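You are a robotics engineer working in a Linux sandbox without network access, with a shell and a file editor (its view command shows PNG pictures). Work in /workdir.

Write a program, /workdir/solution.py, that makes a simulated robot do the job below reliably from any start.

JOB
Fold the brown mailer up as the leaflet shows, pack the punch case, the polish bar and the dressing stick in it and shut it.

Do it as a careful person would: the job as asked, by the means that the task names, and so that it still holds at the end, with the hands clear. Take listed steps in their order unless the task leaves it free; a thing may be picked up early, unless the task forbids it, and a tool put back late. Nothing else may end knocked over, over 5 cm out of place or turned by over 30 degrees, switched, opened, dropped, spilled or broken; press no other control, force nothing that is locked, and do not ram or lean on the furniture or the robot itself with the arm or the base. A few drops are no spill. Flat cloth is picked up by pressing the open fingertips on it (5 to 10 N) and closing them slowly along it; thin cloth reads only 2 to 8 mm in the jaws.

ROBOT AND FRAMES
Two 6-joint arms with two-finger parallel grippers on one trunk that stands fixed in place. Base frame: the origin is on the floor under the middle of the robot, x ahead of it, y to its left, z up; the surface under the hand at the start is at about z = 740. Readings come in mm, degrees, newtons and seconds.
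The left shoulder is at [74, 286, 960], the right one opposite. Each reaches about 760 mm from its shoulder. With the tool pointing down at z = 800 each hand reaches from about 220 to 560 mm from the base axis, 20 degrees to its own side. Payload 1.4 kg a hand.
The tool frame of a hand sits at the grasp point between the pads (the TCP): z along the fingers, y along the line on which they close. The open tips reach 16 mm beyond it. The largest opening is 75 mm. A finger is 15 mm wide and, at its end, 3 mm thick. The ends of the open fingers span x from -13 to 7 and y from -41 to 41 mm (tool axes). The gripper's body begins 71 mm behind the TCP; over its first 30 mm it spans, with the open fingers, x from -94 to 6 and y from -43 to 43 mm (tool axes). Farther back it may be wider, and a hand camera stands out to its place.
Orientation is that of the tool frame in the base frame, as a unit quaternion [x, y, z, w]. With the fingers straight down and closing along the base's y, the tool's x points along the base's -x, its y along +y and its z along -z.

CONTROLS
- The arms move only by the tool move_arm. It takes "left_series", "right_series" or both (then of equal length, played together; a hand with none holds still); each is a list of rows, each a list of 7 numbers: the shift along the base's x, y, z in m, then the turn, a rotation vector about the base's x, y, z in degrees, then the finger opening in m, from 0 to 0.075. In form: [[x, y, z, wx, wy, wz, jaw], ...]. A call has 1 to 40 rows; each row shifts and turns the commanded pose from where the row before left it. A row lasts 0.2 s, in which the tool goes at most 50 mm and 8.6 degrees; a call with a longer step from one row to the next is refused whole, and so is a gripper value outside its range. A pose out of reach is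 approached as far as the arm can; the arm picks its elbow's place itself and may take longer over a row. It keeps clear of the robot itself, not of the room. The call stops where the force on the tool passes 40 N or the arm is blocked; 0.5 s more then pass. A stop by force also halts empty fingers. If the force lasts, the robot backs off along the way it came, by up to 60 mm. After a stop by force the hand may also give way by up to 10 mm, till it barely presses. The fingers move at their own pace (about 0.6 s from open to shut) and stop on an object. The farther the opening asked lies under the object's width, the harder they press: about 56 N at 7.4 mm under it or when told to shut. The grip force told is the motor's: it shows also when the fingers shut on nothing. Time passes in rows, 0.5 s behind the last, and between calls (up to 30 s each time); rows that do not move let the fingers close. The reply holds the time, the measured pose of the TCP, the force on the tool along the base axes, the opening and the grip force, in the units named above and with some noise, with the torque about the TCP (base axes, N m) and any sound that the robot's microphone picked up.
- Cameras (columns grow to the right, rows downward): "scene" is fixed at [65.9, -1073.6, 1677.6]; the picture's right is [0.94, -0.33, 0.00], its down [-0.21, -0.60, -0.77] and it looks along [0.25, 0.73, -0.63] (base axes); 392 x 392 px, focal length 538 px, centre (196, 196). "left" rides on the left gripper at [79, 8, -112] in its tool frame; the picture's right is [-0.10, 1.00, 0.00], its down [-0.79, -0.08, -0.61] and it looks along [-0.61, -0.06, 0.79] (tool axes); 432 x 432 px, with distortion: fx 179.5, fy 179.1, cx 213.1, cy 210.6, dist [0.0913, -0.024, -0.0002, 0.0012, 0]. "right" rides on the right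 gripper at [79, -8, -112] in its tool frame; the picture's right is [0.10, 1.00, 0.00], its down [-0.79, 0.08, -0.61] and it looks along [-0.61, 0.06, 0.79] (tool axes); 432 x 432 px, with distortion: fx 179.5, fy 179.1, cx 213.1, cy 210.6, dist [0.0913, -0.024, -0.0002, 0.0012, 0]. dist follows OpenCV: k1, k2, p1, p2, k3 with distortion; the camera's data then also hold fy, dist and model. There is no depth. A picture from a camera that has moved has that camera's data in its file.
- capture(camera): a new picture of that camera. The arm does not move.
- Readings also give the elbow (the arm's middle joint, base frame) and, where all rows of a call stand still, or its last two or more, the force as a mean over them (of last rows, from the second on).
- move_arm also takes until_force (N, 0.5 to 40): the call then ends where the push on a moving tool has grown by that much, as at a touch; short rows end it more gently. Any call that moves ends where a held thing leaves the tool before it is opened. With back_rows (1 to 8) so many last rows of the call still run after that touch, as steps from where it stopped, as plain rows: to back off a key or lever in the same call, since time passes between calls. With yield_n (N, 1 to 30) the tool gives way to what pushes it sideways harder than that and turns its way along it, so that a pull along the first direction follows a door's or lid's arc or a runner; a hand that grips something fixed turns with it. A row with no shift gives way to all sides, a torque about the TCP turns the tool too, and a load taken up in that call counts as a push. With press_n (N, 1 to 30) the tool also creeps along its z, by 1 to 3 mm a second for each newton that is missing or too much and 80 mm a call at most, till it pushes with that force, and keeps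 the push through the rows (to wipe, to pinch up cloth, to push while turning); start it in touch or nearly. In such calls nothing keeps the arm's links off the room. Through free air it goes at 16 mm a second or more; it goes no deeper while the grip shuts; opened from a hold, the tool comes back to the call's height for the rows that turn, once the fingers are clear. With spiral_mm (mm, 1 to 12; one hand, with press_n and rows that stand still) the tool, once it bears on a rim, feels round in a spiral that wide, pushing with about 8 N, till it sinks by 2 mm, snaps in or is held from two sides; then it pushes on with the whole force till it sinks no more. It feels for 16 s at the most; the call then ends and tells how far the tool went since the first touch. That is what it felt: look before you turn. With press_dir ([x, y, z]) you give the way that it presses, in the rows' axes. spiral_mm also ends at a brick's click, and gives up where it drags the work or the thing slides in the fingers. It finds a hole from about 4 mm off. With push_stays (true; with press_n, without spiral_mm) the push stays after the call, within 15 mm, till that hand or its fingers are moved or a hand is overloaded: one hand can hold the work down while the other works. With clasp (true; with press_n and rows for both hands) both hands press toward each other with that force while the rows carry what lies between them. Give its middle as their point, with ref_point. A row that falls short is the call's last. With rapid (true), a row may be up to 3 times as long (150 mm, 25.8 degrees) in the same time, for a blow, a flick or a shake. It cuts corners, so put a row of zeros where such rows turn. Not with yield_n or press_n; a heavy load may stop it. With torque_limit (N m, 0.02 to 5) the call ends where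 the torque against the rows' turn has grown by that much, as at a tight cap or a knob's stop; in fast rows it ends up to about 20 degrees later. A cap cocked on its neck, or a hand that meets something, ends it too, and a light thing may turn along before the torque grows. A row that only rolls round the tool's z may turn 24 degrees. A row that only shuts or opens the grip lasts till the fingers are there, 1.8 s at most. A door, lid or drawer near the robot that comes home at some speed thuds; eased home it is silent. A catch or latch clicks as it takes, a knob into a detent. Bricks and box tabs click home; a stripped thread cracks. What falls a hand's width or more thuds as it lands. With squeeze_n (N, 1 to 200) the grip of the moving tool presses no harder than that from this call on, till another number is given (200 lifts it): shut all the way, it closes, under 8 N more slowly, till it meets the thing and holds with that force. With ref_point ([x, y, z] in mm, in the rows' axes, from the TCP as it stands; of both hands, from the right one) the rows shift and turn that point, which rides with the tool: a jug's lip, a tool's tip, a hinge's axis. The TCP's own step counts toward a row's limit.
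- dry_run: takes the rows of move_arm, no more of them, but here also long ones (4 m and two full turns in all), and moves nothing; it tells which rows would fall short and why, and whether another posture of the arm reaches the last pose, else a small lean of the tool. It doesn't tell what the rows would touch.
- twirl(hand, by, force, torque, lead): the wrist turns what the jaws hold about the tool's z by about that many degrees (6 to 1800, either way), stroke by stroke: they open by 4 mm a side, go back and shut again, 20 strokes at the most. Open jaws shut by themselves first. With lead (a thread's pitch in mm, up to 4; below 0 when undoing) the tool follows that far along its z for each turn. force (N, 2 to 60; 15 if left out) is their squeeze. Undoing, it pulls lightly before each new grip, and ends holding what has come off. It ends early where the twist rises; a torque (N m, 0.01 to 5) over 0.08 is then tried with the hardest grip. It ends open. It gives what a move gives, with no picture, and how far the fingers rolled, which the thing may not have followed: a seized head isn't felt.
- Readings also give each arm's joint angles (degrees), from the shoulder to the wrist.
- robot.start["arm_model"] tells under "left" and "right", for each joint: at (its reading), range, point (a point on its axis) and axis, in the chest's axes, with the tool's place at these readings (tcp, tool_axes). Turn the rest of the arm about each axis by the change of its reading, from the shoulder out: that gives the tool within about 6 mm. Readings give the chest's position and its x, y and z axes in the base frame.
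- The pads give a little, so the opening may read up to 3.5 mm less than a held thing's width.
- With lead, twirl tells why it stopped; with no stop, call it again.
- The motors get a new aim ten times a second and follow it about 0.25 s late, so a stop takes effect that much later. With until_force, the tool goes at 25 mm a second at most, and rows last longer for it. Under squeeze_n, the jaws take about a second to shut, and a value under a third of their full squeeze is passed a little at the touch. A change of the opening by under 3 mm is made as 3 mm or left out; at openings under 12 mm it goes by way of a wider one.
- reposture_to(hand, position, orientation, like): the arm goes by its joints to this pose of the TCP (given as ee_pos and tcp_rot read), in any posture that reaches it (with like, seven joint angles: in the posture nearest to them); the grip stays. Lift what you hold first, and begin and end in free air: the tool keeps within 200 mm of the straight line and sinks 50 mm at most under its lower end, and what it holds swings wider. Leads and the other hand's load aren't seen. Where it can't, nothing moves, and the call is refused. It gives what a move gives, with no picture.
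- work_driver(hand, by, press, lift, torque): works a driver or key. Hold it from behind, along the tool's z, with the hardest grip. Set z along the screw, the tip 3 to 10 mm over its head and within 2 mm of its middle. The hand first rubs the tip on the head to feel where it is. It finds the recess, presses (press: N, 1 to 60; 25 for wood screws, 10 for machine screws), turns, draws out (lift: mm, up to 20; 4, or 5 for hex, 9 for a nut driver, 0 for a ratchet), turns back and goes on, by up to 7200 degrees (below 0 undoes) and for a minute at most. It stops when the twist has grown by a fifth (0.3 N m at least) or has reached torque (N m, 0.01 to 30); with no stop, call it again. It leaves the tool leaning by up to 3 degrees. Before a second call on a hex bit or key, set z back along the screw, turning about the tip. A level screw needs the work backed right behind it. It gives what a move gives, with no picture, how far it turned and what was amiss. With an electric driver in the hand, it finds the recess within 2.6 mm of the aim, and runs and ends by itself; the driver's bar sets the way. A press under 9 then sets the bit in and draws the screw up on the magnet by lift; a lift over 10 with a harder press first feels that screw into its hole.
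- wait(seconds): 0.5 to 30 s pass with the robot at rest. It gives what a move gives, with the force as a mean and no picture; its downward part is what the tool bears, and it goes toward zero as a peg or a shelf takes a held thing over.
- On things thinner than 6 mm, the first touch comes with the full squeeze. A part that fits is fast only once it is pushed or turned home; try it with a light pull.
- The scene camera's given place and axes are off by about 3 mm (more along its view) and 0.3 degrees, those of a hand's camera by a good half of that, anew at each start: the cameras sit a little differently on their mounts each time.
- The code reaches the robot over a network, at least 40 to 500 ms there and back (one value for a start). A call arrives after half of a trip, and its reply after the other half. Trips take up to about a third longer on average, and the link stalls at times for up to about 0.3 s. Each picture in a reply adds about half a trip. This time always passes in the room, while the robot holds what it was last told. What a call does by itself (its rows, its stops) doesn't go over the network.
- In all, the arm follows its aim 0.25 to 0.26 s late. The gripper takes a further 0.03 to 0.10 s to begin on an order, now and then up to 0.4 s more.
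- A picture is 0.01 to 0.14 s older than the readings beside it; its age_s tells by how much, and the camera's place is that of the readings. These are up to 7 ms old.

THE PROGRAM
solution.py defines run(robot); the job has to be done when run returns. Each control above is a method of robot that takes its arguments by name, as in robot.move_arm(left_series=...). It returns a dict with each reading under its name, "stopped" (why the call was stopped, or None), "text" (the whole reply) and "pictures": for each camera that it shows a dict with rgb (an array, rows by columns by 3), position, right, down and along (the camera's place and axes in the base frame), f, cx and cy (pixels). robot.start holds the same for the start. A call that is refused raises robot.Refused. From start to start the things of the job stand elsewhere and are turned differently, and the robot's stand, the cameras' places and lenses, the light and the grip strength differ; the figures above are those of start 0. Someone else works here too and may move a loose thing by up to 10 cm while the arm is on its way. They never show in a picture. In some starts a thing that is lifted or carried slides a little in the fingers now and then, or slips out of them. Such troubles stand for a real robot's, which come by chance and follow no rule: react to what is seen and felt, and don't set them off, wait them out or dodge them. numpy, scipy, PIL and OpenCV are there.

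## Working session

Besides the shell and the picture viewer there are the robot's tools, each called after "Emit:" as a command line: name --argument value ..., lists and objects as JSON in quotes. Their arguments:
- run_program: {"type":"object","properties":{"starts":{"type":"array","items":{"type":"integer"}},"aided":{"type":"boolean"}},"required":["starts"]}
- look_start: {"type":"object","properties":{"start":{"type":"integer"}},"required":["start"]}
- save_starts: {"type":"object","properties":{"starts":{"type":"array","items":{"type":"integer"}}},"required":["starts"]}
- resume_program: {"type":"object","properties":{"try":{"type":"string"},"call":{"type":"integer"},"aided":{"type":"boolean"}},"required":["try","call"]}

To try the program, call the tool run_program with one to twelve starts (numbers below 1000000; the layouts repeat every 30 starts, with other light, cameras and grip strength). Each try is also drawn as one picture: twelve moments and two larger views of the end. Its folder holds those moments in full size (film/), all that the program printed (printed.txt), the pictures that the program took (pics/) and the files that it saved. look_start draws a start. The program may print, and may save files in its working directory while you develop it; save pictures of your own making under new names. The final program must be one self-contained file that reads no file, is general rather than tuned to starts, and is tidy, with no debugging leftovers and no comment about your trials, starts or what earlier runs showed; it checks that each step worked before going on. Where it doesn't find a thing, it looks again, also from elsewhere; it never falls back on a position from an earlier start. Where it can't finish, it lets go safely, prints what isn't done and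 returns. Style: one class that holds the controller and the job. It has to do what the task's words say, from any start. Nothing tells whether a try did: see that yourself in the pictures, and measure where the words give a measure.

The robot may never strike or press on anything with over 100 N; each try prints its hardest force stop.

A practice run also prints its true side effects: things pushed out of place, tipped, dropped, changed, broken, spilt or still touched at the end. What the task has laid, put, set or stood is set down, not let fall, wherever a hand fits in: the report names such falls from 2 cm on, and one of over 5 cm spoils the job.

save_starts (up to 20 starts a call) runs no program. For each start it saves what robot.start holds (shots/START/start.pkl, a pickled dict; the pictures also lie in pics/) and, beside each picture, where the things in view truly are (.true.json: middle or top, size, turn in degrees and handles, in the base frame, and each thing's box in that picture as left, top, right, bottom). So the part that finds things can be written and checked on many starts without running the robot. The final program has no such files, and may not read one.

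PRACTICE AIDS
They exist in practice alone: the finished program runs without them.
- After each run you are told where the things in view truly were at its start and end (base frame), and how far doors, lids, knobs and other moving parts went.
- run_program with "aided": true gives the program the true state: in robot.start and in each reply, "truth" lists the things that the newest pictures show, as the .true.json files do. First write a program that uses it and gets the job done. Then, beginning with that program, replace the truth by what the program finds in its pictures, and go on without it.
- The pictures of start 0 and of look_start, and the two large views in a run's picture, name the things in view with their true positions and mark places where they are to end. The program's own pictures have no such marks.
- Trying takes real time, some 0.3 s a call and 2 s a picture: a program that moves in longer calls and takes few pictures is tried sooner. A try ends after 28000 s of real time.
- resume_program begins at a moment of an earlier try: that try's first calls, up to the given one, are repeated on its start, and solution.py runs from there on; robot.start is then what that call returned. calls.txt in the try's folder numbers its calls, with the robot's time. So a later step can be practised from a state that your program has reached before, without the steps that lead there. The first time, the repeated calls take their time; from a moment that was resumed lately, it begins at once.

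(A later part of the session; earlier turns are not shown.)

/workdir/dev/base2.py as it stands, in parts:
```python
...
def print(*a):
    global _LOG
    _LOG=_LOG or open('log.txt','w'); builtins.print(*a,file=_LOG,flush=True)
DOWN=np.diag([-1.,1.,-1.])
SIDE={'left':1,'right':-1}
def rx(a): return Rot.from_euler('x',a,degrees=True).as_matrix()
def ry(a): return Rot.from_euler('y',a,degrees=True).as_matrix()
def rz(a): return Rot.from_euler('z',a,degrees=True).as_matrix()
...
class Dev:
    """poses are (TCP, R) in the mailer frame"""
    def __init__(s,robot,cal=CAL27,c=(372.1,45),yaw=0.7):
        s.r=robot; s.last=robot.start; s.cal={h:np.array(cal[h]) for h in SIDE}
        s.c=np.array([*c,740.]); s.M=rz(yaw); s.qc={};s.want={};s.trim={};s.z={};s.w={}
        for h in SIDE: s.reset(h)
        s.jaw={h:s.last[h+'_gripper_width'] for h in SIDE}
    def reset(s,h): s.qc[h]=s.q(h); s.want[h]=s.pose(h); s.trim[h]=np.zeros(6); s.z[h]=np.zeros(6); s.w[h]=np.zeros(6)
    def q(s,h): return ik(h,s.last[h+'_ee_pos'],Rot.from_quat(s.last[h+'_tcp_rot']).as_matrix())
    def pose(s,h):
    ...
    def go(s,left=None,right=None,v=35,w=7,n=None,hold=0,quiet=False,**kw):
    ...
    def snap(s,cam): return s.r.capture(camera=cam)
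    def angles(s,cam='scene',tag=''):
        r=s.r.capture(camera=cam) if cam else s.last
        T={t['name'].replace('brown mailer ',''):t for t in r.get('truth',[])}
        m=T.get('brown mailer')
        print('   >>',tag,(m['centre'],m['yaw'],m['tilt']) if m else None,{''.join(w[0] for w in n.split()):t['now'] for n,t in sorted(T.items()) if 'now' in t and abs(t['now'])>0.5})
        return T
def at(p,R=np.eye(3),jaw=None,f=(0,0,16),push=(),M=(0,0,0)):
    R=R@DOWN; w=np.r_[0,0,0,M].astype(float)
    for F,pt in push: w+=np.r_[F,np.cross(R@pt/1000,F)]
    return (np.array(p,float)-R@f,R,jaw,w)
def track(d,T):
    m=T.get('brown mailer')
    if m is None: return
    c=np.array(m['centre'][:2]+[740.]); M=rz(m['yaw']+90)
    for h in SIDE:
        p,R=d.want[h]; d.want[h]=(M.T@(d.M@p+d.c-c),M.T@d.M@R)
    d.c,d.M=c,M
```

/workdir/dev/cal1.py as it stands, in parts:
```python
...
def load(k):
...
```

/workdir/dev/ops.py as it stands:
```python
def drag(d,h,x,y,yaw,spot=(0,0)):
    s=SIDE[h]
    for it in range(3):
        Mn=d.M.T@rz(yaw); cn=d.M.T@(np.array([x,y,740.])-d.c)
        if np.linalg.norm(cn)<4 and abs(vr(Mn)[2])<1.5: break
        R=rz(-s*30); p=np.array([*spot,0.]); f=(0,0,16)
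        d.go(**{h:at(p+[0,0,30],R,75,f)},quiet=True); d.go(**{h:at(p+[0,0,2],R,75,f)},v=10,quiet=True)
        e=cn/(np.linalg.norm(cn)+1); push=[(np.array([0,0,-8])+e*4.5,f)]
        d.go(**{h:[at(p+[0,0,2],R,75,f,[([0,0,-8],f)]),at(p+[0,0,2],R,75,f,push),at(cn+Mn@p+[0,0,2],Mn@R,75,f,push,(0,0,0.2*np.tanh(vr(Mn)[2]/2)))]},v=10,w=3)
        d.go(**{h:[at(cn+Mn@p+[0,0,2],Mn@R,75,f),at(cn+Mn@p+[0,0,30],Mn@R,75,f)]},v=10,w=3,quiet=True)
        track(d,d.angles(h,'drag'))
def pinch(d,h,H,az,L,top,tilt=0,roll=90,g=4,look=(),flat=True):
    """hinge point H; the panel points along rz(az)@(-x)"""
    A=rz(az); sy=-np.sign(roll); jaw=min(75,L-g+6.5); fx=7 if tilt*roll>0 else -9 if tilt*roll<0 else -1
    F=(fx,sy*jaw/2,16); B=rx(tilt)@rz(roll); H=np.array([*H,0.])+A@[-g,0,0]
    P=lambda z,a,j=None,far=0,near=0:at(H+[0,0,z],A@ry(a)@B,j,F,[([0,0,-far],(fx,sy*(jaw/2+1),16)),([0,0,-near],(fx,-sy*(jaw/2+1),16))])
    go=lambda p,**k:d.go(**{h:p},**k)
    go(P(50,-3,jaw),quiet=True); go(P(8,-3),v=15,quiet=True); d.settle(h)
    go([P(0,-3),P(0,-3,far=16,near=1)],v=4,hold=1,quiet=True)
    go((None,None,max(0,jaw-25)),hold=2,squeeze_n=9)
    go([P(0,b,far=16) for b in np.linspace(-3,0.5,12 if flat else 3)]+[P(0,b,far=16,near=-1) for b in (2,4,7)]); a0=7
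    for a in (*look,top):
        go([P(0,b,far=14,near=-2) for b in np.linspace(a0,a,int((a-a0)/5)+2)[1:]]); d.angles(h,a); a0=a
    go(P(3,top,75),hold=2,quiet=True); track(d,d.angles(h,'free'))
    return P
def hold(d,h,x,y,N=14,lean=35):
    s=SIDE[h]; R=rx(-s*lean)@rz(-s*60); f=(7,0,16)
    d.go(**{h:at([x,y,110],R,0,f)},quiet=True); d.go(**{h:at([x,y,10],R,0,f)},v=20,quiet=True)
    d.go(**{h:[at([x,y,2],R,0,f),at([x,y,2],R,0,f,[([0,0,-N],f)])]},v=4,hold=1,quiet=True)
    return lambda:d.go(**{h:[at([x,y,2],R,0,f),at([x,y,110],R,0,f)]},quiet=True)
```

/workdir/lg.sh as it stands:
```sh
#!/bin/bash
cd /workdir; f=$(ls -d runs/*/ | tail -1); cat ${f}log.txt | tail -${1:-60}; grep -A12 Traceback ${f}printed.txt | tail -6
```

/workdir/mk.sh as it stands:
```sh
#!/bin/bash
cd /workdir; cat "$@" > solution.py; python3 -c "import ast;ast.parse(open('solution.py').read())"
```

Emit:
resume_program --try "028_start27" --call 109 --aided true

```text
start 27: the program ran to its end; ended at 256 s after 44 calls; force stops 1, the hardest at 43 N; side effects: parcel right inner is still touched; picture: runs/029_start27/film.png
truly, at the start (base frame, mm): brown mailer middle [372.0, 45.0, 741.0], turned -89.0 degrees; punch case middle [620.0, 321.0, 748.0], turned 93.0 degrees; brown mailer inside top [376.0, 45.0, 743.0], turned -89.0 degrees; polish bar middle [560.0, -230.0, 748.0], turned 149.0 degrees; dressing stick middle [361.0, -315.0, 748.0], turned -6.0 degrees; brown mailer right inner wall middle [376.0, -169.0, 741.0], turned to 0.0 degrees (shut 90.0, open 0.0); brown mailer right wall top middle [375.0, -130.0, 741.0], turned to 0.0 degrees (shut 90.0, open 0.0); brown mailer right outer wall middle [375.0, -90.0, 741.0], turned to -0.0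 degrees (shut 90.0, open 0.0); brown mailer left front ear middle [276.0, 165.0, 741.0], turned to -0.0 degrees (shut 90.0, open 0.0); brown mailer left outer wall middle [370.0, 180.0, 741.0], turned to -0.0 degrees (shut 90.0, open 0.0); brown mailer right back ear middle [469.0, -75.0, 741.0], turned to 0.0 degrees (shut 90.0, open 0.0); brown mailer front wall middle [277.0, 43.0, 741.0], turned to -0.0 degrees (shut 90.0, open 0.0); brown mailer right front ear middle [280.0, -78.0, 741.0], turned to -0.0 degrees (shut 90.0, open 0.0); brown mailer left wall top middle [370.0, 220.0, 741.0], turned to 0.0 degrees (shut 90.0, open 0.0); brown mailer left inner wall middle [369.0, 259.0, 741.0], turned to 0.0 degrees (shut 90.0, open 0.0); brown mailer left back ear middle [465.0, 168.0, 741.0], turned to 0.0 degrees (shut 90.0, open 0.0)
truly, at the end (base frame, mm): brown mailer middle [437.0, 43.0, 741.0], turned -91.0 degrees; punch case middle [620.0, 321.0, 748.0], turned 93.0 degrees; brown mailer inside top [441.0, 43.0, 743.0], turned -91.0 degrees; polish bar middle [560.0, -230.0, 748.0], turned 149.0 degrees; brown mailer right inner wall middle [435.0, -35.0, 820.0], turned to 87.5 degrees (shut 90.0, open 0.0); brown mailer right wall top middle [434.0, -71.0, 816.0], turned to 13.6 degrees (shut 90.0, open 0.0); brown mailer right outer wall middle [434.0, -63.0, 777.0], turned to 77.6 degrees (shut 90.0, open 0.0); brown mailer right front ear middle [387.0, -53.0, 784.0], turned to 84.9 degrees (shut 90.0, open 0.0); brown mailer left outer wall middle [441.0, 178.0, 742.0], turned to 0.1 degrees (shut 90.0, open 0.0); brown mailer left back ear middle [534.0, 162.0, 742.0], turned to 1.2 degrees (shut 90.0, open 0.0); brown mailer back wall middle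 [533.0, 41.0, 741.0], turned to 0.0 degrees (shut 90.0, open 0.0); brown mailer left front ear middle [368.0, 166.0, 774.0], turned to 0.9 degrees (shut 90.0, open 0.0); brown mailer front wall middle [364.0, 45.0, 775.0], turned to 67.7 degrees (shut 90.0, open 0.0); brown mailer left wall top middle [442.0, 218.0, 742.0], turned to 0.6 degrees (shut 90.0, open 0.0); brown mailer right back ear middle [528.0, -81.0, 742.0], turned to 0.9 degrees (shut 90.0, open 0.0); brown mailer left inner wall middle [443.0, 257.0, 742.0], turned to 0.1 degrees (shut 90.0, open 0.0)
truly, parts that move: brown mailer right inner wall turns from 90 (shut) to 0 (open) degrees: 0 at the start, -0.2 to 116.7 on the way, 87.5 at the end; brown mailer right wall top turns from 90 (shut) to 0 (open) degrees: 0 at the start, -1.9 to 20.5 on the way, 13.6 at the end; brown mailer right outer wall turns from 90 (shut) to 0 (open) degrees: -0 at the start, -0.1 to 96.9 on the way, 77.6 at the end; brown mailer left front ear turns from 90 (shut) to 0 (open) degrees: -0 at the start, -0 to 1 on the way, 0.9 at the end; brown mailer left outer wall turns from 90 (shut) to 0 (open) degrees: -0 at the start, -0 to 0.4 on the way, 0.1 at the end; brown mailer right back ear turns from 90 (shut) to 0 (open) degrees: 0 at the start, 0 to 1.2 on the way, 0.9 at the end; brown mailer front wall turns from 90 (shut) to 0 (open) degrees: -0 at the start, -0 to 78.5 on the way, 67.7 at the end; brown mailer right front ear turns from 90 (shut) to 0 (open) degrees: -0 at the start, -1.3 to 155.6 on the way, 84.9 at the end
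```

```bash
cd /workdir && ./lg.sh
```

```text
   >>  ([439.0, 41.0, 741.0], -92.0, 0) {'fw': 72.3, 'lbe': 1.3, 'lfe': 0.9, 'llw': 1.3, 'lwt': 0.8, 'rfe': 84.9}
t199.8 r tip[   6.5 -219.3    7.5] err[-0.4  0.5  0.8] [ 0.2  0.1 -0.2] F[4.3, 1.5, -1.9] jaw 72.1 settled 3
t208.7 r tip[   4.8 -222.7   -3. ] err[-2.2 -2.6 -1.7] [-0.9 -0.  -0.3] F[0.5, 0.9, 18.4] jaw 59.8 
t212.6 r tip[   4.3 -219.6    3.3] err[-2.4 -0.1 -1.6] [ 0.4  0.7 -0.1] F[-3.0, -2.7, 14.7] jaw 59.8 
t215.7 r tip[  12.  -208.2   28.1] err[0. 0. 0.] [0. 0. 0.] F[9.8, 7.1, -2.9] jaw 58.1 
   !! ['stopped in row 10 (right hand): the force on the tool passed its limit at 43 N (the readings are from after the stop); the command']
   >> 50 ([438.0, 41.0, 741.0], -91.0, 0) {'fw': 72.2, 'lbe': 1.2, 'lfe': 0.9, 'lwt': 0.7, 'rbe': 1.1, 'rfe': 84.8, 'riw': 14.5, 'rwt': -1.6}
   !! ['right hand out of reach, approached as far as the arm can: row 1 (row 1: joint 4 at its end (1 is at the shoulder); short by 5.0 m']
   >> free ([439.0, 41.0, 741.0], -90.0, 0) {'fw': 72.2, 'lbe': 1.2, 'lfe': 0.9, 'lwt': 0.7, 'rbe': 1.1, 'rfe': 84.8, 'riw': 14.3, 'rwt': -1.8}
   >>  ([439.0, 41.0, 741.0], -90.0, 0) {'fw': 72.2, 'lbe': 1.2, 'lfe': 0.9, 'lwt': 0.7, 'rbe': 1.1, 'rfe': 84.8, 'riw': 14.7, 'rwt': -1.5}
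t225.8 r tip[  -7.4 -235.     5.3] err[-7.1  0.9 -3.8] [0.3 0.9 0.6] F[5.9, -2.5, -4.1] jaw 0.0 
   >>  ([439.0, 43.0, 741.0], -91.0, 0) {'fw': 72.2, 'lbe': 1.2, 'lfe': 0.9, 'lwt': 0.7, 'rfe': 84.8, 'riw': 20.8, 'rwt': 1.3}
t228.4 r tip[  -8.  -208.8   59.7] err[-7.6  2.3 -5.3] [0.5 1.3 0.8] F[1.6, -0.7, -1.6] jaw 0.0 
   >> (20, 5, 25) ([439.0, 43.0, 742.0], -91.0, 0) {'fw': 72.2, 'lbe': 1.2, 'lfe': 0.9, 'lwt': 0.7, 'rbe': 1.1, 'rfe': 84.8, 'riw': 32.6, 'row': 13.3, 'rwt': 6.6}
t231.5 r tip[  -4.6 -152.5  111.6] err[-4.3  2.4 -3.7] [0.5 0.8 0.7] F[-3.2, -1.6, -0.2] jaw 0.0 
   >> (50, 13, 27) ([439.0, 43.0, 742.0], -90.0, 0) {'fw': 72.2, 'lbe': 1.2, 'lfe': 0.9, 'lwt': 0.7, 'rbe': 1.1, 'rfe': 84.8, 'riw': 37.6, 'row': 45.3, 'rwt': 8.6}
t234.6 r tip[ -4.5 -76.7 119.8] err[-4.2  2.7 -2.8] [0.6 0.5 1.1] F[-0.6, -0.9, 2.4] jaw 0.0 
   >> (80, 22, 31) ([439.0, 43.0, 741.0], -90.0, 0) {'fw': 72.0, 'lbe': 1.2, 'lfe': 0.9, 'lwt': 0.7, 'rbe': 1.1, 'rfe': 86.5, 'riw': 37.5, 'row': 82.0, 'rwt': 8.6}
t236.7 r tip[ -1.3 -97.4  89.1] err[-6.3  2.1 -2. ] [0.8 0.6 1.2] F[0.1, -0.4, 2.8] jaw 74.8 
   >> open ([439.0, 43.0, 741.0], -91.0, 0) {'fw': 71.9, 'lbe': 1.2, 'lfe': 0.9, 'lwt': 0.7, 'rbe': 1.1, 'rfe': 87.4, 'riw': 35.9, 'row': 84.3, 'rwt': 7.5}
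t240.0 r tip[ -1.6 -68.3  55.6] err[-5.4  3.1 -3.9] [0.8 1.2 0.5] F[-6.2, -3.9, 3.4] jaw 74.8 
   >> (45, 45) ([439.0, 43.0, 741.0], -91.0, 0) {'fw': 69.8, 'lbe': 1.2, 'lfe': 0.9, 'lwt': 0.7, 'rbe': 1.1, 'rfe': 110.2, 'riw': 69.5, 'row': 96.9, 'rwt': 14.9}
t242.6 r tip[ -3.4 -69.9  42.8] err[-5.   3.9 -3.2] [1.2 0.8 0.3] F[-1.9, -0.8, 1.9] jaw 57.8 
   >> (60, 60) ([439.0, 43.0, 741.0], -91.0, 0) {'fw': 68.5, 'lbe': 1.2, 'lfe': 0.9, 'lwt': 0.7, 'rbe': 1.1, 'rfe': 105.1, 'riw': 104.8, 'row': 95.6, 'rwt': 11.6}
t245.2 r tip[ -4.6 -75.2  41.7] err[-4.4  6.7  6.2] [2.5 1.3 0.1] F[-7.7, -5.4, 5.6] jaw 42.5 
   >> (75, 75) ([439.0, 43.0, 741.0], -91.0, 0) {'fw': 68.0, 'lbe': 1.2, 'lfe': 0.9, 'lwt': 0.7, 'rbe': 1.0, 'rfe': 92.9, 'riw': 115.9, 'row': 91.2, 'rwt': 16.5}
t247.9 r tip[ -2.8 -79.6  42.3] err[-2.7 14.1 15.4] [4.2 0.2 0.1] F[3.9, 4.6, 5.8] jaw 40.8 
   >> (90, 90) ([439.0, 43.0, 741.0], -91.0, 0) {'fw': 68.0, 'lbe': 1.2, 'lfe': 0.9, 'lwt': 0.7, 'rbe': 1.0, 'rfe': 89.4, 'riw': 114.9, 'row': 89.7, 'rwt': 20.1}
t250.5 r tip[ -2.9 -79.8  42.1] err[-2.8 13.9 15.2] [4.3 0.2 0.1] F[0.0, 2.1, 6.0] jaw 40.5 
   >> sq ([439.0, 43.0, 741.0], -91.0, 0) {'fw': 67.9, 'lbe': 1.2, 'lfe': 0.9, 'lwt': 0.7, 'rbe': 1.0, 'rfe': 89.4, 'riw': 114.6, 'row': 89.6, 'rwt': 20.5}
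t252.8 r tip[ -2.9 -80.   42. ] err[-2.8 13.7 15.1] [4.2 0.2 0.1] F[0.0, 2.2, 6.2] jaw 40.5 
   >> open ([439.0, 43.0, 741.0], -91.0, 0) {'fw': 67.8, 'lbe': 1.2, 'lfe': 0.9, 'lwt': 0.7, 'rbe': 1.0, 'rfe': 89.4, 'riw': 114.6, 'row': 89.6, 'rwt': 20.5}
t254.8 r tip[ -4.5 -87.2  79.9] err[0. 0. 0.] [0. 0. 0.] F[1.5, 1.0, 5.3] jaw 40.5 
   !! ['stopped in row 3 (right hand): the held thing left the tool; the commanded pose is now the measured one']
   >>  ([437.0, 43.0, 741.0], -91.0, 0) {'fw': 67.7, 'lbe': 1.2, 'lfe': 0.9, 'lwt': 0.6, 'rbe': 0.9, 'rfe': 84.9, 'riw': 87.5, 'row': 77.6, 'rwt': 13.6}
   >>  ([437.0, 43.0, 741.0], -91.0, 0) {'fw': 67.7, 'lbe': 1.2, 'lfe': 0.9, 'lwt': 0.6, 'rbe': 0.9, 'rfe': 84.9, 'riw': 87.5, 'row': 77.6, 'rwt': 13.6}
```

```bash
cd /workdir && python3 mont.py 029 right c=70,120,370,400 s=1.2 k=4 last=10 && python3 - <<'E'
import cv2
im=cv2.imread('/workdir/v/a.png'); cv2.imwrite('/workdir/v/a.png',im[:672])
E
tail -22 runs/029_start27/calls.txt | tr '\n' ';'
```

```text
runs/029_start27 (1008, 1440, 3)
132 231.5 s move_arm;133 231.9 s capture;134 234.6 s move_arm;135 234.9 s capture;136 236.7 s move_arm;137 237.1 s capture;138 240.0 s move_arm;139 240.3 s capture;140 242.6 s move_arm;141 242.9 s capture;142 245.2 s move_arm;143 245.5 s capture;144 247.9 s move_arm;145 248.2 s capture;146 248.7 s capture;147 250.5 s move_arm;148 250.9 s capture;149 252.8 s move_arm;150 253.2 s capture;151 254.8 s move_arm;152 255.1 s capture;153 255.6 s capture;
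```

View /workdir/v/a.png

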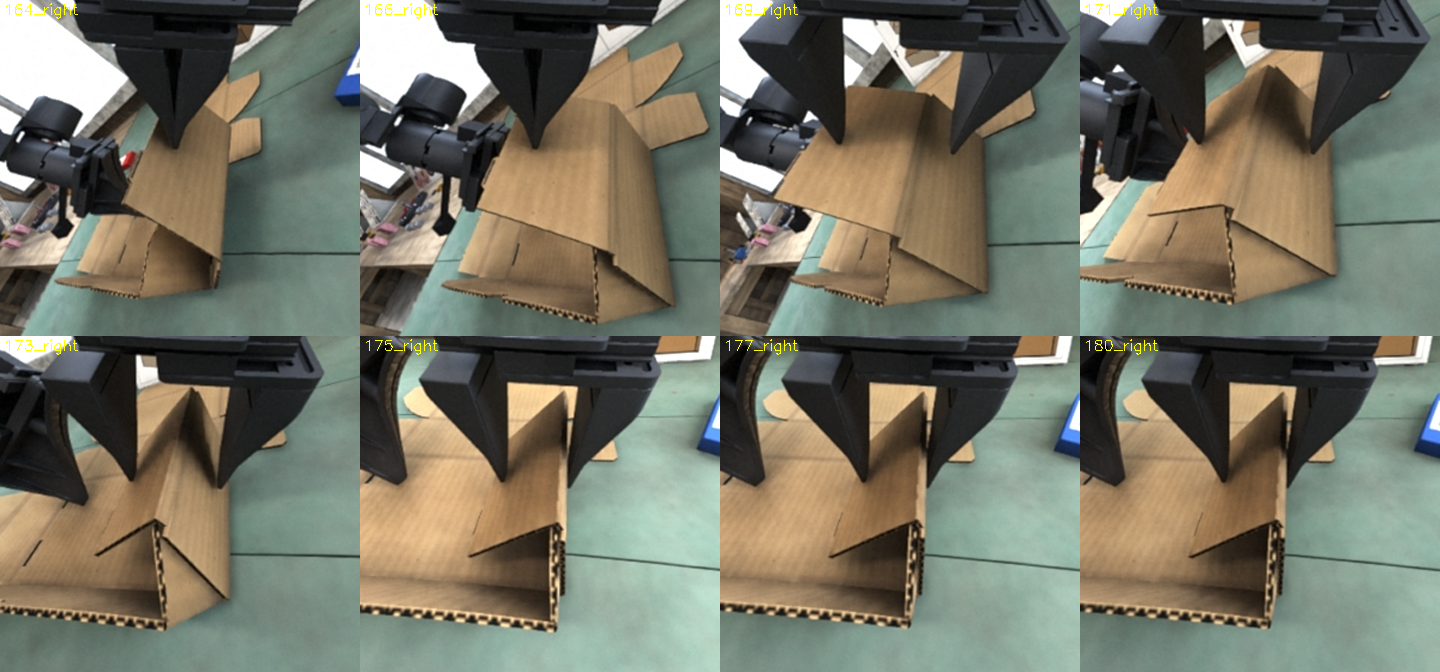

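```bash
cd /workdir && cat > dev/e14.py <<'E'
def run(robot):
    d=Dev(robot); track(d,d.angles('right')); h='right'
    for F in (15,25,40,200):
        r=d.go(right=(None,None,0),hold=8,squeeze_n=F); d.angles('right',F); print(r['right_gripper_force'],[l for l in r['text'].split('\n') if 'sound' in l or 'click' in l])
    p,R=d.want[h]
    d.go(right=(p,R,60),hold=3); d.angles('right','open'); d.go(right=(p+[0,0,100],R)); d.angles('right'); d.angles()
E
./mk.sh dev/base2.py dev/ops.py dev/e14.py
```

```text
(no output)
```

Emit:
resume_program --try "029_start27" --call 144 --aided true

```text
start 27: the program ran to its end; ended at 266 s after 14 calls; force stops 1, the hardest at 43 N; side effects: parcel is still touched; picture: runs/030_start27/film.png
truly, at the start (base frame, mm): brown mailer middle [372.0, 45.0, 741.0], turned -89.0 degrees; punch case middle [620.0, 321.0, 748.0], turned 93.0 degrees; brown mailer inside top [376.0, 45.0, 743.0], turned -89.0 degrees; polish bar middle [560.0, -230.0, 748.0], turned 149.0 degrees; dressing stick middle [361.0, -315.0, 748.0], turned -6.0 degrees; brown mailer right inner wall middle [376.0, -169.0, 741.0], turned to 0.0 degrees (shut 90.0, open 0.0); brown mailer right wall top middle [375.0, -130.0, 741.0], turned to 0.0 degrees (shut 90.0, open 0.0); brown mailer right outer wall middle [375.0, -90.0, 741.0], turned to -0.0 degrees (shut 90.0, open 0.0); brown mailer left front ear middle [276.0, 165.0, 741.0], turned to -0.0 degrees (shut 90.0, open 0.0); brown mailer left outer wall middle [370.0, 180.0, 741.0], turned to -0.0 degrees (shut 90.0, open 0.0); brown mailer right back ear middle [469.0, -75.0, 741.0], turned to 0.0 degrees (shut 90.0, open 0.0); brown mailer front wall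 middle [277.0, 43.0, 741.0], turned to -0.0 degrees (shut 90.0, open 0.0); brown mailer right front ear middle [280.0, -78.0, 741.0], turned to -0.0 degrees (shut 90.0, open 0.0); brown mailer left wall top middle [370.0, 220.0, 741.0], turned to 0.0 degrees (shut 90.0, open 0.0); brown mailer left inner wall middle [369.0, 259.0, 741.0], turned to 0.0 degrees (shut 90.0, open 0.0); brown mailer left back ear middle [465.0, 168.0, 741.0], turned to 0.0 degrees (shut 90.0, open 0.0)
truly, at the end (base frame, mm): brown mailer middle [439.0, 43.0, 741.0], turned -91.0 degrees; punch case middle [620.0, 321.0, 748.0], turned 93.0 degrees; brown mailer inside top [443.0, 43.0, 743.0], turned -91.0 degrees; polish bar middle [560.0, -230.0, 748.0], turned 149.0 degrees; brown mailer right inner wall middle [438.0, -78.0, 832.0], turned to 67.4 degrees (shut 90.0, open 0.0); brown mailer left outer wall middle [441.0, 178.0, 742.0], turned to 0.0 degrees (shut 90.0, open 0.0); brown mailer right wall top middle [438.0, -101.0, 803.0], turned to 12.8 degrees (shut 90.0, open 0.0); brown mailer left back ear middle [535.0, 164.0, 742.0], turned to 1.1 degrees (shut 90.0, open 0.0); brown mailer back wall middle [535.0, 42.0, 741.0], turned to -0.0 degrees (shut 90.0, open 0.0); brown mailer right front ear middle [391.0, -54.0, 784.0], turned to 84.9 degrees (shut 90.0, open 0.0); brown mailer left front ear middle [369.0, 165.0, 774.0], turned to 0.9 degrees (shut 90.0, open 0.0); brown mailer right outer wall middle [438.0, -77.0, 771.0], turned to 52.8 degrees (shut 90.0, open 0.0); brown mailer front wall middle [367.0, 44.0, 775.0], turned to 68.0 degrees (shut 90.0, open 0.0); brown mailer left wall top middle [441.0, 218.0, 742.0], turned to 0.7 degrees (shut 90.0,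 open 0.0); brown mailer left inner wall middle [441.0, 257.0, 742.0], turned to 0.2 degrees (shut 90.0, open 0.0); brown mailer right back ear middle [532.0, -79.0, 742.0], turned to 1.0 degrees (shut 90.0, open 0.0)
truly, parts that move: brown mailer right inner wall turns from 90 (shut) to 0 (open) degrees: 0 at the start, -0.2 to 116.7 on the way, 67.4 at the end; brown mailer right wall top turns from 90 (shut) to 0 (open) degrees: 0 at the start, -1.9 to 27.4 on the way, 12.8 at the end; brown mailer right outer wall turns from 90 (shut) to 0 (open) degrees: -0 at the start, -0.1 to 96.9 on the way, 52.8 at the end; brown mailer left front ear turns from 90 (shut) to 0 (open) degrees: -0 at the start, -0 to 0.9 on the way, 0.9 at the end; brown mailer left outer wall turns from 90 (shut) to 0 (open) degrees: -0 at the start, -0 to 0.4 on the way, 0 at the end; brown mailer right back ear turns from 90 (shut) to 0 (open) degrees: 0 at the start, 0 to 1.1 on the way, 1 at the end; brown mailer front wall turns from 90 (shut) to 0 (open) degrees: -0 at the start, -0 to 72.3 on the way, 68 at the end; brown mailer right front ear turns from 90 (shut) to 0 (open) degrees: -0 at the start, -0 to 110.2 on the way, 84.9 at the end
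```

```bash
cd /workdir && ./lg.sh
```

```text
   >>  ([439.0, 43.0, 741.0], -91.0, 0) {'fw': 68.0, 'lbe': 1.2, 'lfe': 0.9, 'lwt': 0.7, 'rbe': 1.0, 'rfe': 89.4, 'riw': 114.9, 'row': 89.7, 'rwt': 20.1}
t251.1 r tip[ -1.4 -82.1  42.1] err[-0.1 -0.4 -0.3] [ 0.1 -0.1  0. ] F[1.6, 1.2, 6.8] jaw 39.8 
   >> 15 ([439.0, 43.0, 741.0], -91.0, 0) {'fw': 67.8, 'lbe': 1.2, 'lfe': 0.9, 'lwt': 0.7, 'rbe': 1.0, 'rfe': 89.4, 'riw': 114.7, 'row': 89.6, 'rwt': 20.8}
13.2 []
t254.2 r tip[ -1.6 -83.   41.7] err[-0.2 -1.2 -0.7] [-0.1  0.1 -0.1] F[-2.5, -1.0, 5.1] jaw 37.4 
   >> 25 ([439.0, 43.0, 741.0], -91.0, 0) {'fw': 67.9, 'lbe': 1.2, 'lfe': 0.9, 'lwt': 0.7, 'rbe': 1.0, 'rfe': 89.3, 'riw': 112.3, 'row': 89.5, 'rwt': 25.2}
20.6 []
t257.4 r tip[ -2.4 -82.   42.7] err[-0.9 -0.4  0.4] [ 0.5  0.6 -0.2] F[-1.9, -1.2, 5.9] jaw 36.0 
   >> 40 ([439.0, 43.0, 741.0], -91.0, 0) {'fw': 67.8, 'lbe': 1.2, 'lfe': 0.9, 'lwt': 0.7, 'rbe': 1.0, 'rfe': 89.3, 'riw': 112.6, 'row': 89.5, 'rwt': 25.0}
29.9 []
t260.6 r tip[ -2.1 -84.6  43.3] err[-0.6 -2.9  0.9] [ 0.3  0.6 -0.4] F[-2.9, -1.6, 6.9] jaw 31.6 
   >> 200 ([439.0, 43.0, 741.0], -91.0, 0) {'fw': 67.9, 'lbe': 1.1, 'lfe': 0.9, 'lwt': 0.7, 'rbe': 1.0, 'rfe': 89.5, 'riw': 114.0, 'row': 89.8, 'rwt': 27.4}
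47.9 []
t262.8 r tip[ -0.4 -80.1  46.7] err[0. 0. 0.] [0. 0. 0.] F[-0.6, -0.3, 0.8] jaw 59.5 
   !! ["right hand out of reach, approached as far as the arm can: row 1 (row 1: the arm can't take that pose from this posture; short by "]
   >> open ([439.0, 43.0, 741.0], -91.0, 0) {'fw': 68.0, 'lbe': 1.1, 'lfe': 0.9, 'lwt': 0.7, 'rbe': 1.0, 'rfe': 88.9, 'riw': 104.1, 'row': 88.5, 'rwt': 20.9}
t264.8 r tip[ -4.7 -94.1 122.7] err[ -3.3 -12.  -19.6] [-1.3  0.1  0.6] F[-4.9, -3.1, -1.8] jaw 59.5 
   >>  ([439.0, 43.0, 741.0], -91.0, 0) {'fw': 68.0, 'lbe': 1.1, 'lfe': 0.9, 'lwt': 0.7, 'rbe': 1.0, 'rfe': 84.9, 'riw': 67.4, 'row': 52.8, 'rwt': 12.8}
   >>  ([439.0, 43.0, 741.0], -91.0, 0) {'fw': 68.0, 'lbe': 1.1, 'lfe': 0.9, 'lwt': 0.7, 'rbe': 1.0, 'rfe': 84.9, 'riw': 67.4, 'row': 52.8, 'rwt': 12.8}
```

```bash
cd /workdir
cat > dev/mock.py <<'E'
import pickle,sys,builtins,numpy as np
from scipy.spatial.transform import Rotation as Rot
g={}; exec(open('/workdir/solution.py').read().replace("open('log.txt','w')","open('/tmp/mocklog.txt','w')"),g)
class Mock:
    def __init__(s):
        s.start=pickle.load(open('/workdir/shots/27/start.pkl','rb')); s.r=dict(s.start); s.r['stopped']=None; s.r['text']=''; s.n=0; s.r['truth']=[]
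    def move_arm(s,**k):
        s.n+=1
        for h in ('left','right'):
            p=np.array(s.r[h+'_ee_pos']); R=Rot.from_quat(s.r[h+'_tcp_rot']); worst=(99,)
            for row in k.get(h+'_series',[]):
                if np.linalg.norm(row[:3])>0.05 or np.linalg.norm(row[3:6])>8.6: print('row too long',s.n,h,np.round(row,3))
                p=p+np.array(row[:3])*1000; R=Rot.from_rotvec(row[3:6],degrees=True)*R; m=g['margin'](h,p,R.as_matrix())
                if m<worst[0]: worst=(round(m,1),p,g['ik'](h,p,R.as_matrix()))
                s.r[h+'_gripper_width']=row[6]*1000
            if worst[0]<4: print('call',s.n,'line',[f.lineno for f in __import__('traceback').extract_stack() if f.filename=='<string>'],h,*worst)
            s.r[h+'_ee_pos']=list(p); s.r[h+'_tcp_rot']=list(R.as_quat())
        return dict(s.r)
    def capture(s,camera): return dict(s.r)
    def wait(s,seconds): return dict(s.r)
g['MOCK']=True
g['run'](Mock())
E
python3 - <<'E'
import re
s=open('/workdir/dev/ops.py').read()
s=s.replace("def drag(d,h,x,y,yaw,spot=(0,0)):\n    s=SIDE[h]\n","MOCK=False\ndef drag(d,h,x,y,yaw,spot=(0,0)):\n    s=SIDE[h]\n    if MOCK: return track(d,{'brown mailer':{'centre':[x,y,741],'yaw':yaw-90}})\n")
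s=s.replace("go(P(3,top,75),hold=2,quiet=True)","go(P(3,top,75),hold=2,quiet=True,squeeze_n=200)")
open('/workdir/dev/ops.py','w').write(s)
E
cat > dev/e15.py <<'E'
def wingpose(s,th,psi,w,beta,l=62,r=42,j=None,F=0,off=0):
    """grip on the lid wing: back wall th, lid direction psi, wing angle w"""
    Hl=np.array([59,0,1.5])+ry(-th)@[72.7,0,0]; A=ry(-psi); Wg=A@rx(s*w)
    p=Hl+A@[l,s*87.3,0]+Wg@[0,s*r,off]
    R=Wg@rz(-s*beta)@rx(-s*90)
    n=ry(-th)@[0,0,1]; Mb=0.0052*(0.4*th+8); Ml=0.0048*(0.4*abs(th-psi)+8)*np.clip((th-psi)/13,-1,1); Fv=F*n*(Mb+Ml)/0.0727
    return at(p,R,j,(-1,0,16),[(Fv,(-1,0,16))],M=np.cross((Hl-p)/1000,Fv)+F*np.array([0,Ml,0]))
def run(robot):
    d=Dev(robot); d.go(left=at([-40,300,200]),quiet=True)
    drag(d,'right',400,20,0)
    h='right'; s=-1
    P=pinch(d,h,(59,-117),180,69.5,58,0,roll=-90,g=-1,look=(20,40))
    d.go(right=P(70,58),quiet=True); T=d.angles('scene'); track(d,T)
    th=T['back wall']['now'] if 'back wall' in T else 27
    if th<15: return
    hold(d,'left',-35,30,18)
    W=lambda *a,**k:wingpose(s,*a,**k)
    d.go(right=[at([100,-220,150],rx(40),75),W(th,th,40,-10,r=110,off=-10,j=75)],quiet=True); d.go(right=W(th,th,40,-10,r=42,off=-15),v=20); d.angles(h)
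    d.go(right=[W(th,th,40,-10,off=-15*j/75,j=j) for j in (60,45,30,15,0)],n=2,hold=2,squeeze_n=200); d.angles(h,'grip')
    ps=lambda t:np.interp(t,[th,60,155],[th,45,70])
    a=th
    for b in (60,90,120,137,147,155):
        d.go(right=[W(t,ps(t),40,-10,F=1) for t in np.linspace(a,b,7)[1:]]); d.angles(h,b); a=b
    d.snap('scene')
    d.go(right=[W(t,p,40,-10,F=f) for t,p,f in zip(np.linspace(155,88,10),np.linspace(70,48,10),np.linspace(1,0,10))]); d.angles(h,'back')
    d.go(right=W(88,48,40,-10,j=60),hold=2); d.go(right=W(88,48,40,-10,r=120)); d.angles(h,'free'); d.angles()
E
./mk.sh dev/base2.py dev/ops.py dev/e15.py; python3 dev/mock.py
```

```text
call 26 line [178, 84] right -5.5 [ 330.2 -106.5  795.2] [ 14.9  42.8 162.6 -93.5  48.5  12.7]
call 27 line [178, 84] right -13.6 [ 326.1 -109.3  782.2] [  15.3   49.5  163.  -101.6   50.1   11.6]
call 28 line [180, 84] right -13.6 [ 326.1 -109.3  782.2] [  15.3   49.5  163.  -101.6   50.1   11.6]
```

```bash
cd /workdir && sed -i 's/40,-10,/40,-30,/g; s/\[th,45,70\]/[th,45,65]/; s/np.linspace(70,48,10)/np.linspace(65,48,10)/' dev/e15.py && ./mk.sh dev/base2.py dev/ops.py dev/e15.py; python3 dev/mock.py
```

```text
call 22 line [178, 84] right 3.2 [489.7 -95.8 870.2] [ 11.1  41.9 135.2 -84.8  53.8  33.3]
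call 23 line [178, 84] right -10.0 [430.8 -90.7 860.5] [ 13.2  42.6 146.9 -98.   52.7  32. ]
call 24 line [178, 84] right -27.8 [377.8 -90.9 828.5] [  15.5   53.   154.9 -115.8   53.4   29.1]
call 25 line [178, 84] right -38.7 [357.8 -93.4 802.8] [  16.8   63.4  155.7 -126.7   54.8   26.7]
call 26 line [178, 84] right -44.4 [352.7 -94.9 786.4] [  17.4   70.1  154.1 -132.4   56.    25.1]
call 27 line [178, 84] right -48.3 [348.5 -97.4 771.9] [  17.7   75.3  152.6 -136.3   57.1   23.7]
call 28 line [180, 84] right -48.3 [348.5 -97.4 771.9] [  17.7   75.3  152.6 -136.3   57.1   23.7]
call 29 line [181, 84] right -5.7 [ 471.1 -109.   885.8] [ 11.4  38.8 143.5 -93.7  58.7  30.9]
call 30 line [181, 84] right -6.4 [ 454.8 -129.8  894.8] [  8.1  34.8 148.6 -94.4  55.3  30.7]
```

```bash
cd /workdir && sed -i 's/40,-30,/40,15,/g' dev/e15.py && ./mk.sh dev/base2.py dev/ops.py dev/e15.py; python3 dev/mock.py
```

```text
call 20 line [173, 84] right 2.9 [ 570.3 -119.7  829.3] [ 6.7 78.4 22.9 66.6 42.2 -7.4]
```

Emit:
run_program --starts '[27]' --aided true

```text
start 27: the program crashed; ended at 65 s after 38 calls; force stops 0; side effects: parcel is still touched; picture: runs/031_start27/film.png
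truly, at the start (base frame, mm): brown mailer middle [372.0, 45.0, 741.0], turned -89.0 degrees; punch case middle [620.0, 321.0, 748.0], turned 93.0 degrees; brown mailer inside top [376.0, 45.0, 743.0], turned -89.0 degrees; polish bar middle [560.0, -230.0, 748.0], turned 149.0 degrees; dressing stick middle [361.0, -315.0, 748.0], turned -6.0 degrees; brown mailer right inner wall middle [376.0, -169.0, 741.0], turned to 0.0 degrees (shut 90.0, open 0.0); brown mailer right wall top middle [375.0, -130.0, 741.0], turned to 0.0 degrees (shut 90.0, open 0.0); brown mailer right outer wall middle [375.0, -90.0, 741.0], turned to -0.0 degrees (shut 90.0, open 0.0); brown mailer left front ear middle [276.0, 165.0, 741.0], turned to -0.0 degrees (shut 90.0, open 0.0); brown mailer left outer wall middle [370.0, 180.0, 741.0], turned to -0.0 degrees (shut 90.0, open 0.0); brown mailer right back ear middle [469.0, -75.0, 741.0], turned to 0.0 degrees (shut 90.0, open 0.0); brown mailer front wall middle [277.0, 43.0, 741.0], turned to -0.0 degrees (shut 90.0, open 0.0); brown mailer right front ear middle [280.0, -78.0, 741.0], turned to -0.0 degrees (shut 90.0, open 0.0); brown mailer left wall top middle [370.0, 220.0, 741.0], turned to 0.0 degrees (shut 90.0, open 0.0); brown mailer left inner wall middle [369.0, 259.0, 741.0], turned to 0.0 degrees (shut 90.0, open 0.0); brown mailer left back ear middle [465.0, 168.0, 741.0], turned to 0.0 degrees (shut 90.0, open 0.0)
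truly, at the end (base frame, mm): brown mailer middle [400.0, 22.0, 741.0], turned -89.0 degrees; punch case middle [620.0, 321.0, 748.0], turned 93.0 degrees; brown mailer inside top [404.0, 22.0, 743.0], turned -89.0 degrees; polish bar middle [560.0, -230.0, 748.0], turned 149.0 degrees; dressing stick middle [361.0, -315.0, 748.0], turned -6.0 degrees; brown mailer front wall middle [305.0, 21.0, 742.0], turned to 0.2 degrees (shut 90.0, open 0.0); brown mailer right back ear middle [494.0, -98.0, 751.0], turned to -0.3 degrees (shut 90.0, open 0.0); brown mailer left outer wall middle [399.0, 157.0, 742.0], turned to 0.0 degrees (shut 90.0, open 0.0); brown mailer left front ear middle [305.0, 142.0, 742.0], turned to 0.0 degrees (shut 90.0, open 0.0); brown mailer back wall middle [494.0, 23.0, 752.0], turned to 16.2 degrees (shut 90.0, open 0.0); brown mailer right outer wall middle [401.0, -113.0, 741.0], turned to 0.0 degrees (shut 90.0, open 0.0); brown mailer right lid wing middle [586.0, -90.0, 777.0], turned to 0.0 degrees (shut 90.0, open 0.0); brown mailer left wall top middle [398.0, 197.0, 742.0], turned to 0.0 degrees (shut 90.0, open 0.0); brown mailer right wall top middle [402.0, -153.0, 742.0], turned to 0.3 degrees (shut 90.0, open 0.0); brown mailer left back ear middle [491.0, 144.0, 751.0], turned to 0.2 degrees (shut 90.0, open 0.0); brown mailer right inner wall middle [402.0, -192.0, 742.0], turned to 0.0 degrees (shut 90.0, open 0.0)
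truly, parts that move: brown mailer right inner wall turns from 90 (shut) to 0 (open) degrees: 0 at the start, 0 to 0 on the way, 0 at the end; brown mailer right wall top turns from 90 (shut) to 0 (open) degrees: 0 at the start, 0 to 0.3 on the way, 0.3 at the end; brown mailer right outer wall turns from 90 (shut) to 0 (open) degrees: -0 at the start, -0 to 0.1 on the way, 0 at the end; brown mailer left front ear turns from 90 (shut) to 0 (open) degrees: -0 at the start, -0 to -0 on the way, 0 at the end; brown mailer left outer wall turns from 90 (shut) to 0 (open) degrees: -0 at the start, -0 to 0.1 on the way, 0 at the end; brown mailer right back ear turns from 90 (shut) to 0 (open) degrees: 0 at the start, -0.3 to 8.9 on the way, -0.3 at the end; brown mailer front wall turns from 90 (shut) to 0 (open) degrees: -0 at the start, -0 to 0.2 on the way, 0.2 at the end; brown mailer right front ear turns from 90 (shut) to 0 (open) degrees: -0 at the start, -0 to -0 on the way, 0 at the end
Traceback (most recent call last):
  File "solution.py", line 173, in run
    d.go(right=[at([100,-220,150],rx(40),75),W(th,th,40,15,r=110,off=-10,j=75)],quiet=True); d.go(right=W(th,th,40,15,r=42,off=-15),v=20); d.angles(h)
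    ~~~~^^^^^^^^^^^^^^^^^^^^^^^^^^^^^^^^^^^^^^^^^^^^^^^^^^^^^^^^^^^^^^^^^^^^^^^^^^^^^^^^^^^
  File "solution.py", line 84, in go
    s.last=s.r.move_arm(**{h+'_series':s.rows(h,st[h][i:i+40]) for h in st},**kw)
                                       ~~~~~~^^^^^^^^^^^^^^^^^
  File "solution.py", line 73, in rows
    q=s.joints(h,p,R); s.z[h]=np.clip(s.z[h]+(q-q0)/0.1,-1,1); q0=q
  File "solution.py", line 57, in joints
    if q is None: raise RuntimeError(f'out of reach {h} {p}')
                  ^^^^^^^^^^^^^^^^^^^^^^^^^^^^^^^^^^^^^^^^^^^
RuntimeError: out of reach right [ 147.5 -203.4  127.4]
```

```bash
cd /workdir && ./lg.sh
```

```text
t8.8 r tip[ 30.9 -27.   -0.7] err[ 3.2 -1.6 -2.7] [-0.2 -0.2  0.1] F[-11.2, -2.4, 6.0] jaw 75.1 
   >> drag ([392.0, 29.0, 741.0], -89.0, 0) {}
t15.7 r tip[ 10.1 -12.3  -0.5] err[ 2.3 -3.1 -2.5] [-0.2 -0.1 -0.2] F[-7.3, -0.9, 7.4] jaw 75.1 
   >> drag ([397.0, 23.0, 741.0], -89.0, 0) {}
t22.4 r tip[ 3.3 -5.5 -0.4] err[ 0.4 -2.3 -2.4] [-0.4  0.1  0. ] F[1.9, 7.2, 8.0] jaw 75.1 
   >> drag ([399.0, 22.0, 742.0], -90.0, 0) {}
t34.1 r tip[  93.  -119.9    6.1] err[-2.3 -1.9  0. ] [-0.1  0.5 -0.2] F[4.6, 2.2, -1.3] jaw 75.1 settled 3
t42.9 r tip[  96.1 -117.8   -4. ] err[ 0.5  0.1 -2. ] [ 0.1 -0.5 -0.7] F[0.3, 1.5, 17.2] jaw 67.3 
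t46.8 r tip[  94.6 -116.2    2.9] err[-0.6  1.7 -1.7] [ 0.2  0.2 -0.3] F[3.9, 2.1, 13.5] jaw 67.3 
t48.4 r tip[  92.9 -116.    11.3] err[-0.2  1.8 -1.5] [ 0.7  0.4 -0.2] F[4.1, 2.3, 11.0] jaw 65.3 
   >> 20 ([400.0, 22.0, 742.0], -89.0, 0) {'bw': 19.2, 'rbe': 8.9}
t50.8 r tip[  85.9 -115.7   21.2] err[-0.7  2.1 -2.8] [1.1 0.9 0.2] F[2.1, 1.5, 10.6] jaw 65.3 
   >> 40 ([400.0, 22.0, 741.0], -89.0, 0) {'bw': 38.7, 'rbe': 7.9}
t53.0 r tip[  76.8 -115.9   28. ] err[-1.   1.9 -3.6] [0.9 0.8 0.2] F[1.8, 0.4, 11.7] jaw 65.3 
   >> 58 ([400.0, 22.0, 742.0], -89.0, 0) {'bw': 56.7, 'rbe': 7.0}
   >> free ([400.0, 22.0, 742.0], -89.0, 0) {'bw': 15.7, 'l': -1.3}
   >>  ([402.0, 22.0, 757.0], -89.0, 15) {'bw': 16.1, 'l': -1.1}
    ~~~~^^^^^^^^^^^^^^^^^^^^^^^^^^^^^^^^^^^^^^^^^^^^^^^^^^^^^^^^^^^^^^^^^^^^^^^^^^^^^^^^^^^
  File "solution.py", line 84, in go
    s.last=s.r.move_arm(**{h+'_series':s.rows(h,st[h][i:i+40]) for h in st},**kw)
                                       ~~~~~~^^^^^^^^^^^^^^^^^
  File "solution.py", line 73, in rows
    q=s.joints(h,p,R); s.z[h]=np.clip(s.z[h]+(q-q0)/0.1,-1,1); q0=q
```

```bash
cd /workdir
python3 - <<'E'
s=open('/workdir/dev/ops.py').read()
s=s.replace("look=(),flat=True):","look=(),flat=True,keep=False):").replace("    go(P(3,top,75),hold=2","    if keep: return P\n    go(P(3,top,75),hold=2")
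t=open('/workdir/dev/e15.py').read()
s+=t[:t.index('def run')]
open('/workdir/dev/ops.py','w').write(s)
E
cat > dev/e16.py <<'E'
def back_wall(d,top=155):
    W=lambda t,p,**k:wingpose(1,t,p,40,15,**k); h='left'; th=60
    P=pinch(d,'right',(59,-117),180,69.5,th+1,0,roll=-90,g=-1,keep=True)
    d.go(left=W(th,th,r=115,off=-10,j=70),quiet=True); d.go(left=W(th,th,off=-12),v=20); d.angles(h)
    d.go(left=[W(th,th,off=-12*j/70,j=j) for j in (55,40,25,10,0)],n=2,hold=2,squeeze_n=200); d.angles(h,'grip')
    d.go(right=P(3,th,75),hold=2,quiet=True,squeeze_n=200); d.angles(h,'unpinch')
    d.go(right=[P(25,th-5),at([-35,-60,110],rx(35)@rz(60),0)],quiet=True); d.angles(h,'away')
    free=hold(d,'right',-35,-30,18); track(d,d.angles(h,'held'))
    a=th
    for b in (90,120,137,147,top):
        d.go(left=[W(t,th,F=1) for t in np.linspace(a,b,7)[1:]]); d.angles(h,b); a=b
    d.snap('scene')
    d.go(left=[W(t,p,F=f) for t,p,f in zip(np.linspace(top,88,10),np.linspace(th,42,10),np.linspace(1,0,10))]); d.angles(h,'back')
    d.go(left=W(88,42,j=60),hold=2); d.go(left=W(88,42,r=120)); d.angles(h,'free'); free(); track(d,d.angles())
def run(robot):
    d=Dev(robot); d.go(left=at([-40,300,200]),quiet=True)
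    drag(d,'right',410,20,0)
    back_wall(d)
E
./mk.sh dev/base2.py dev/ops.py dev/e16.py; python3 dev/mock.py
```

```text
(no output)
```

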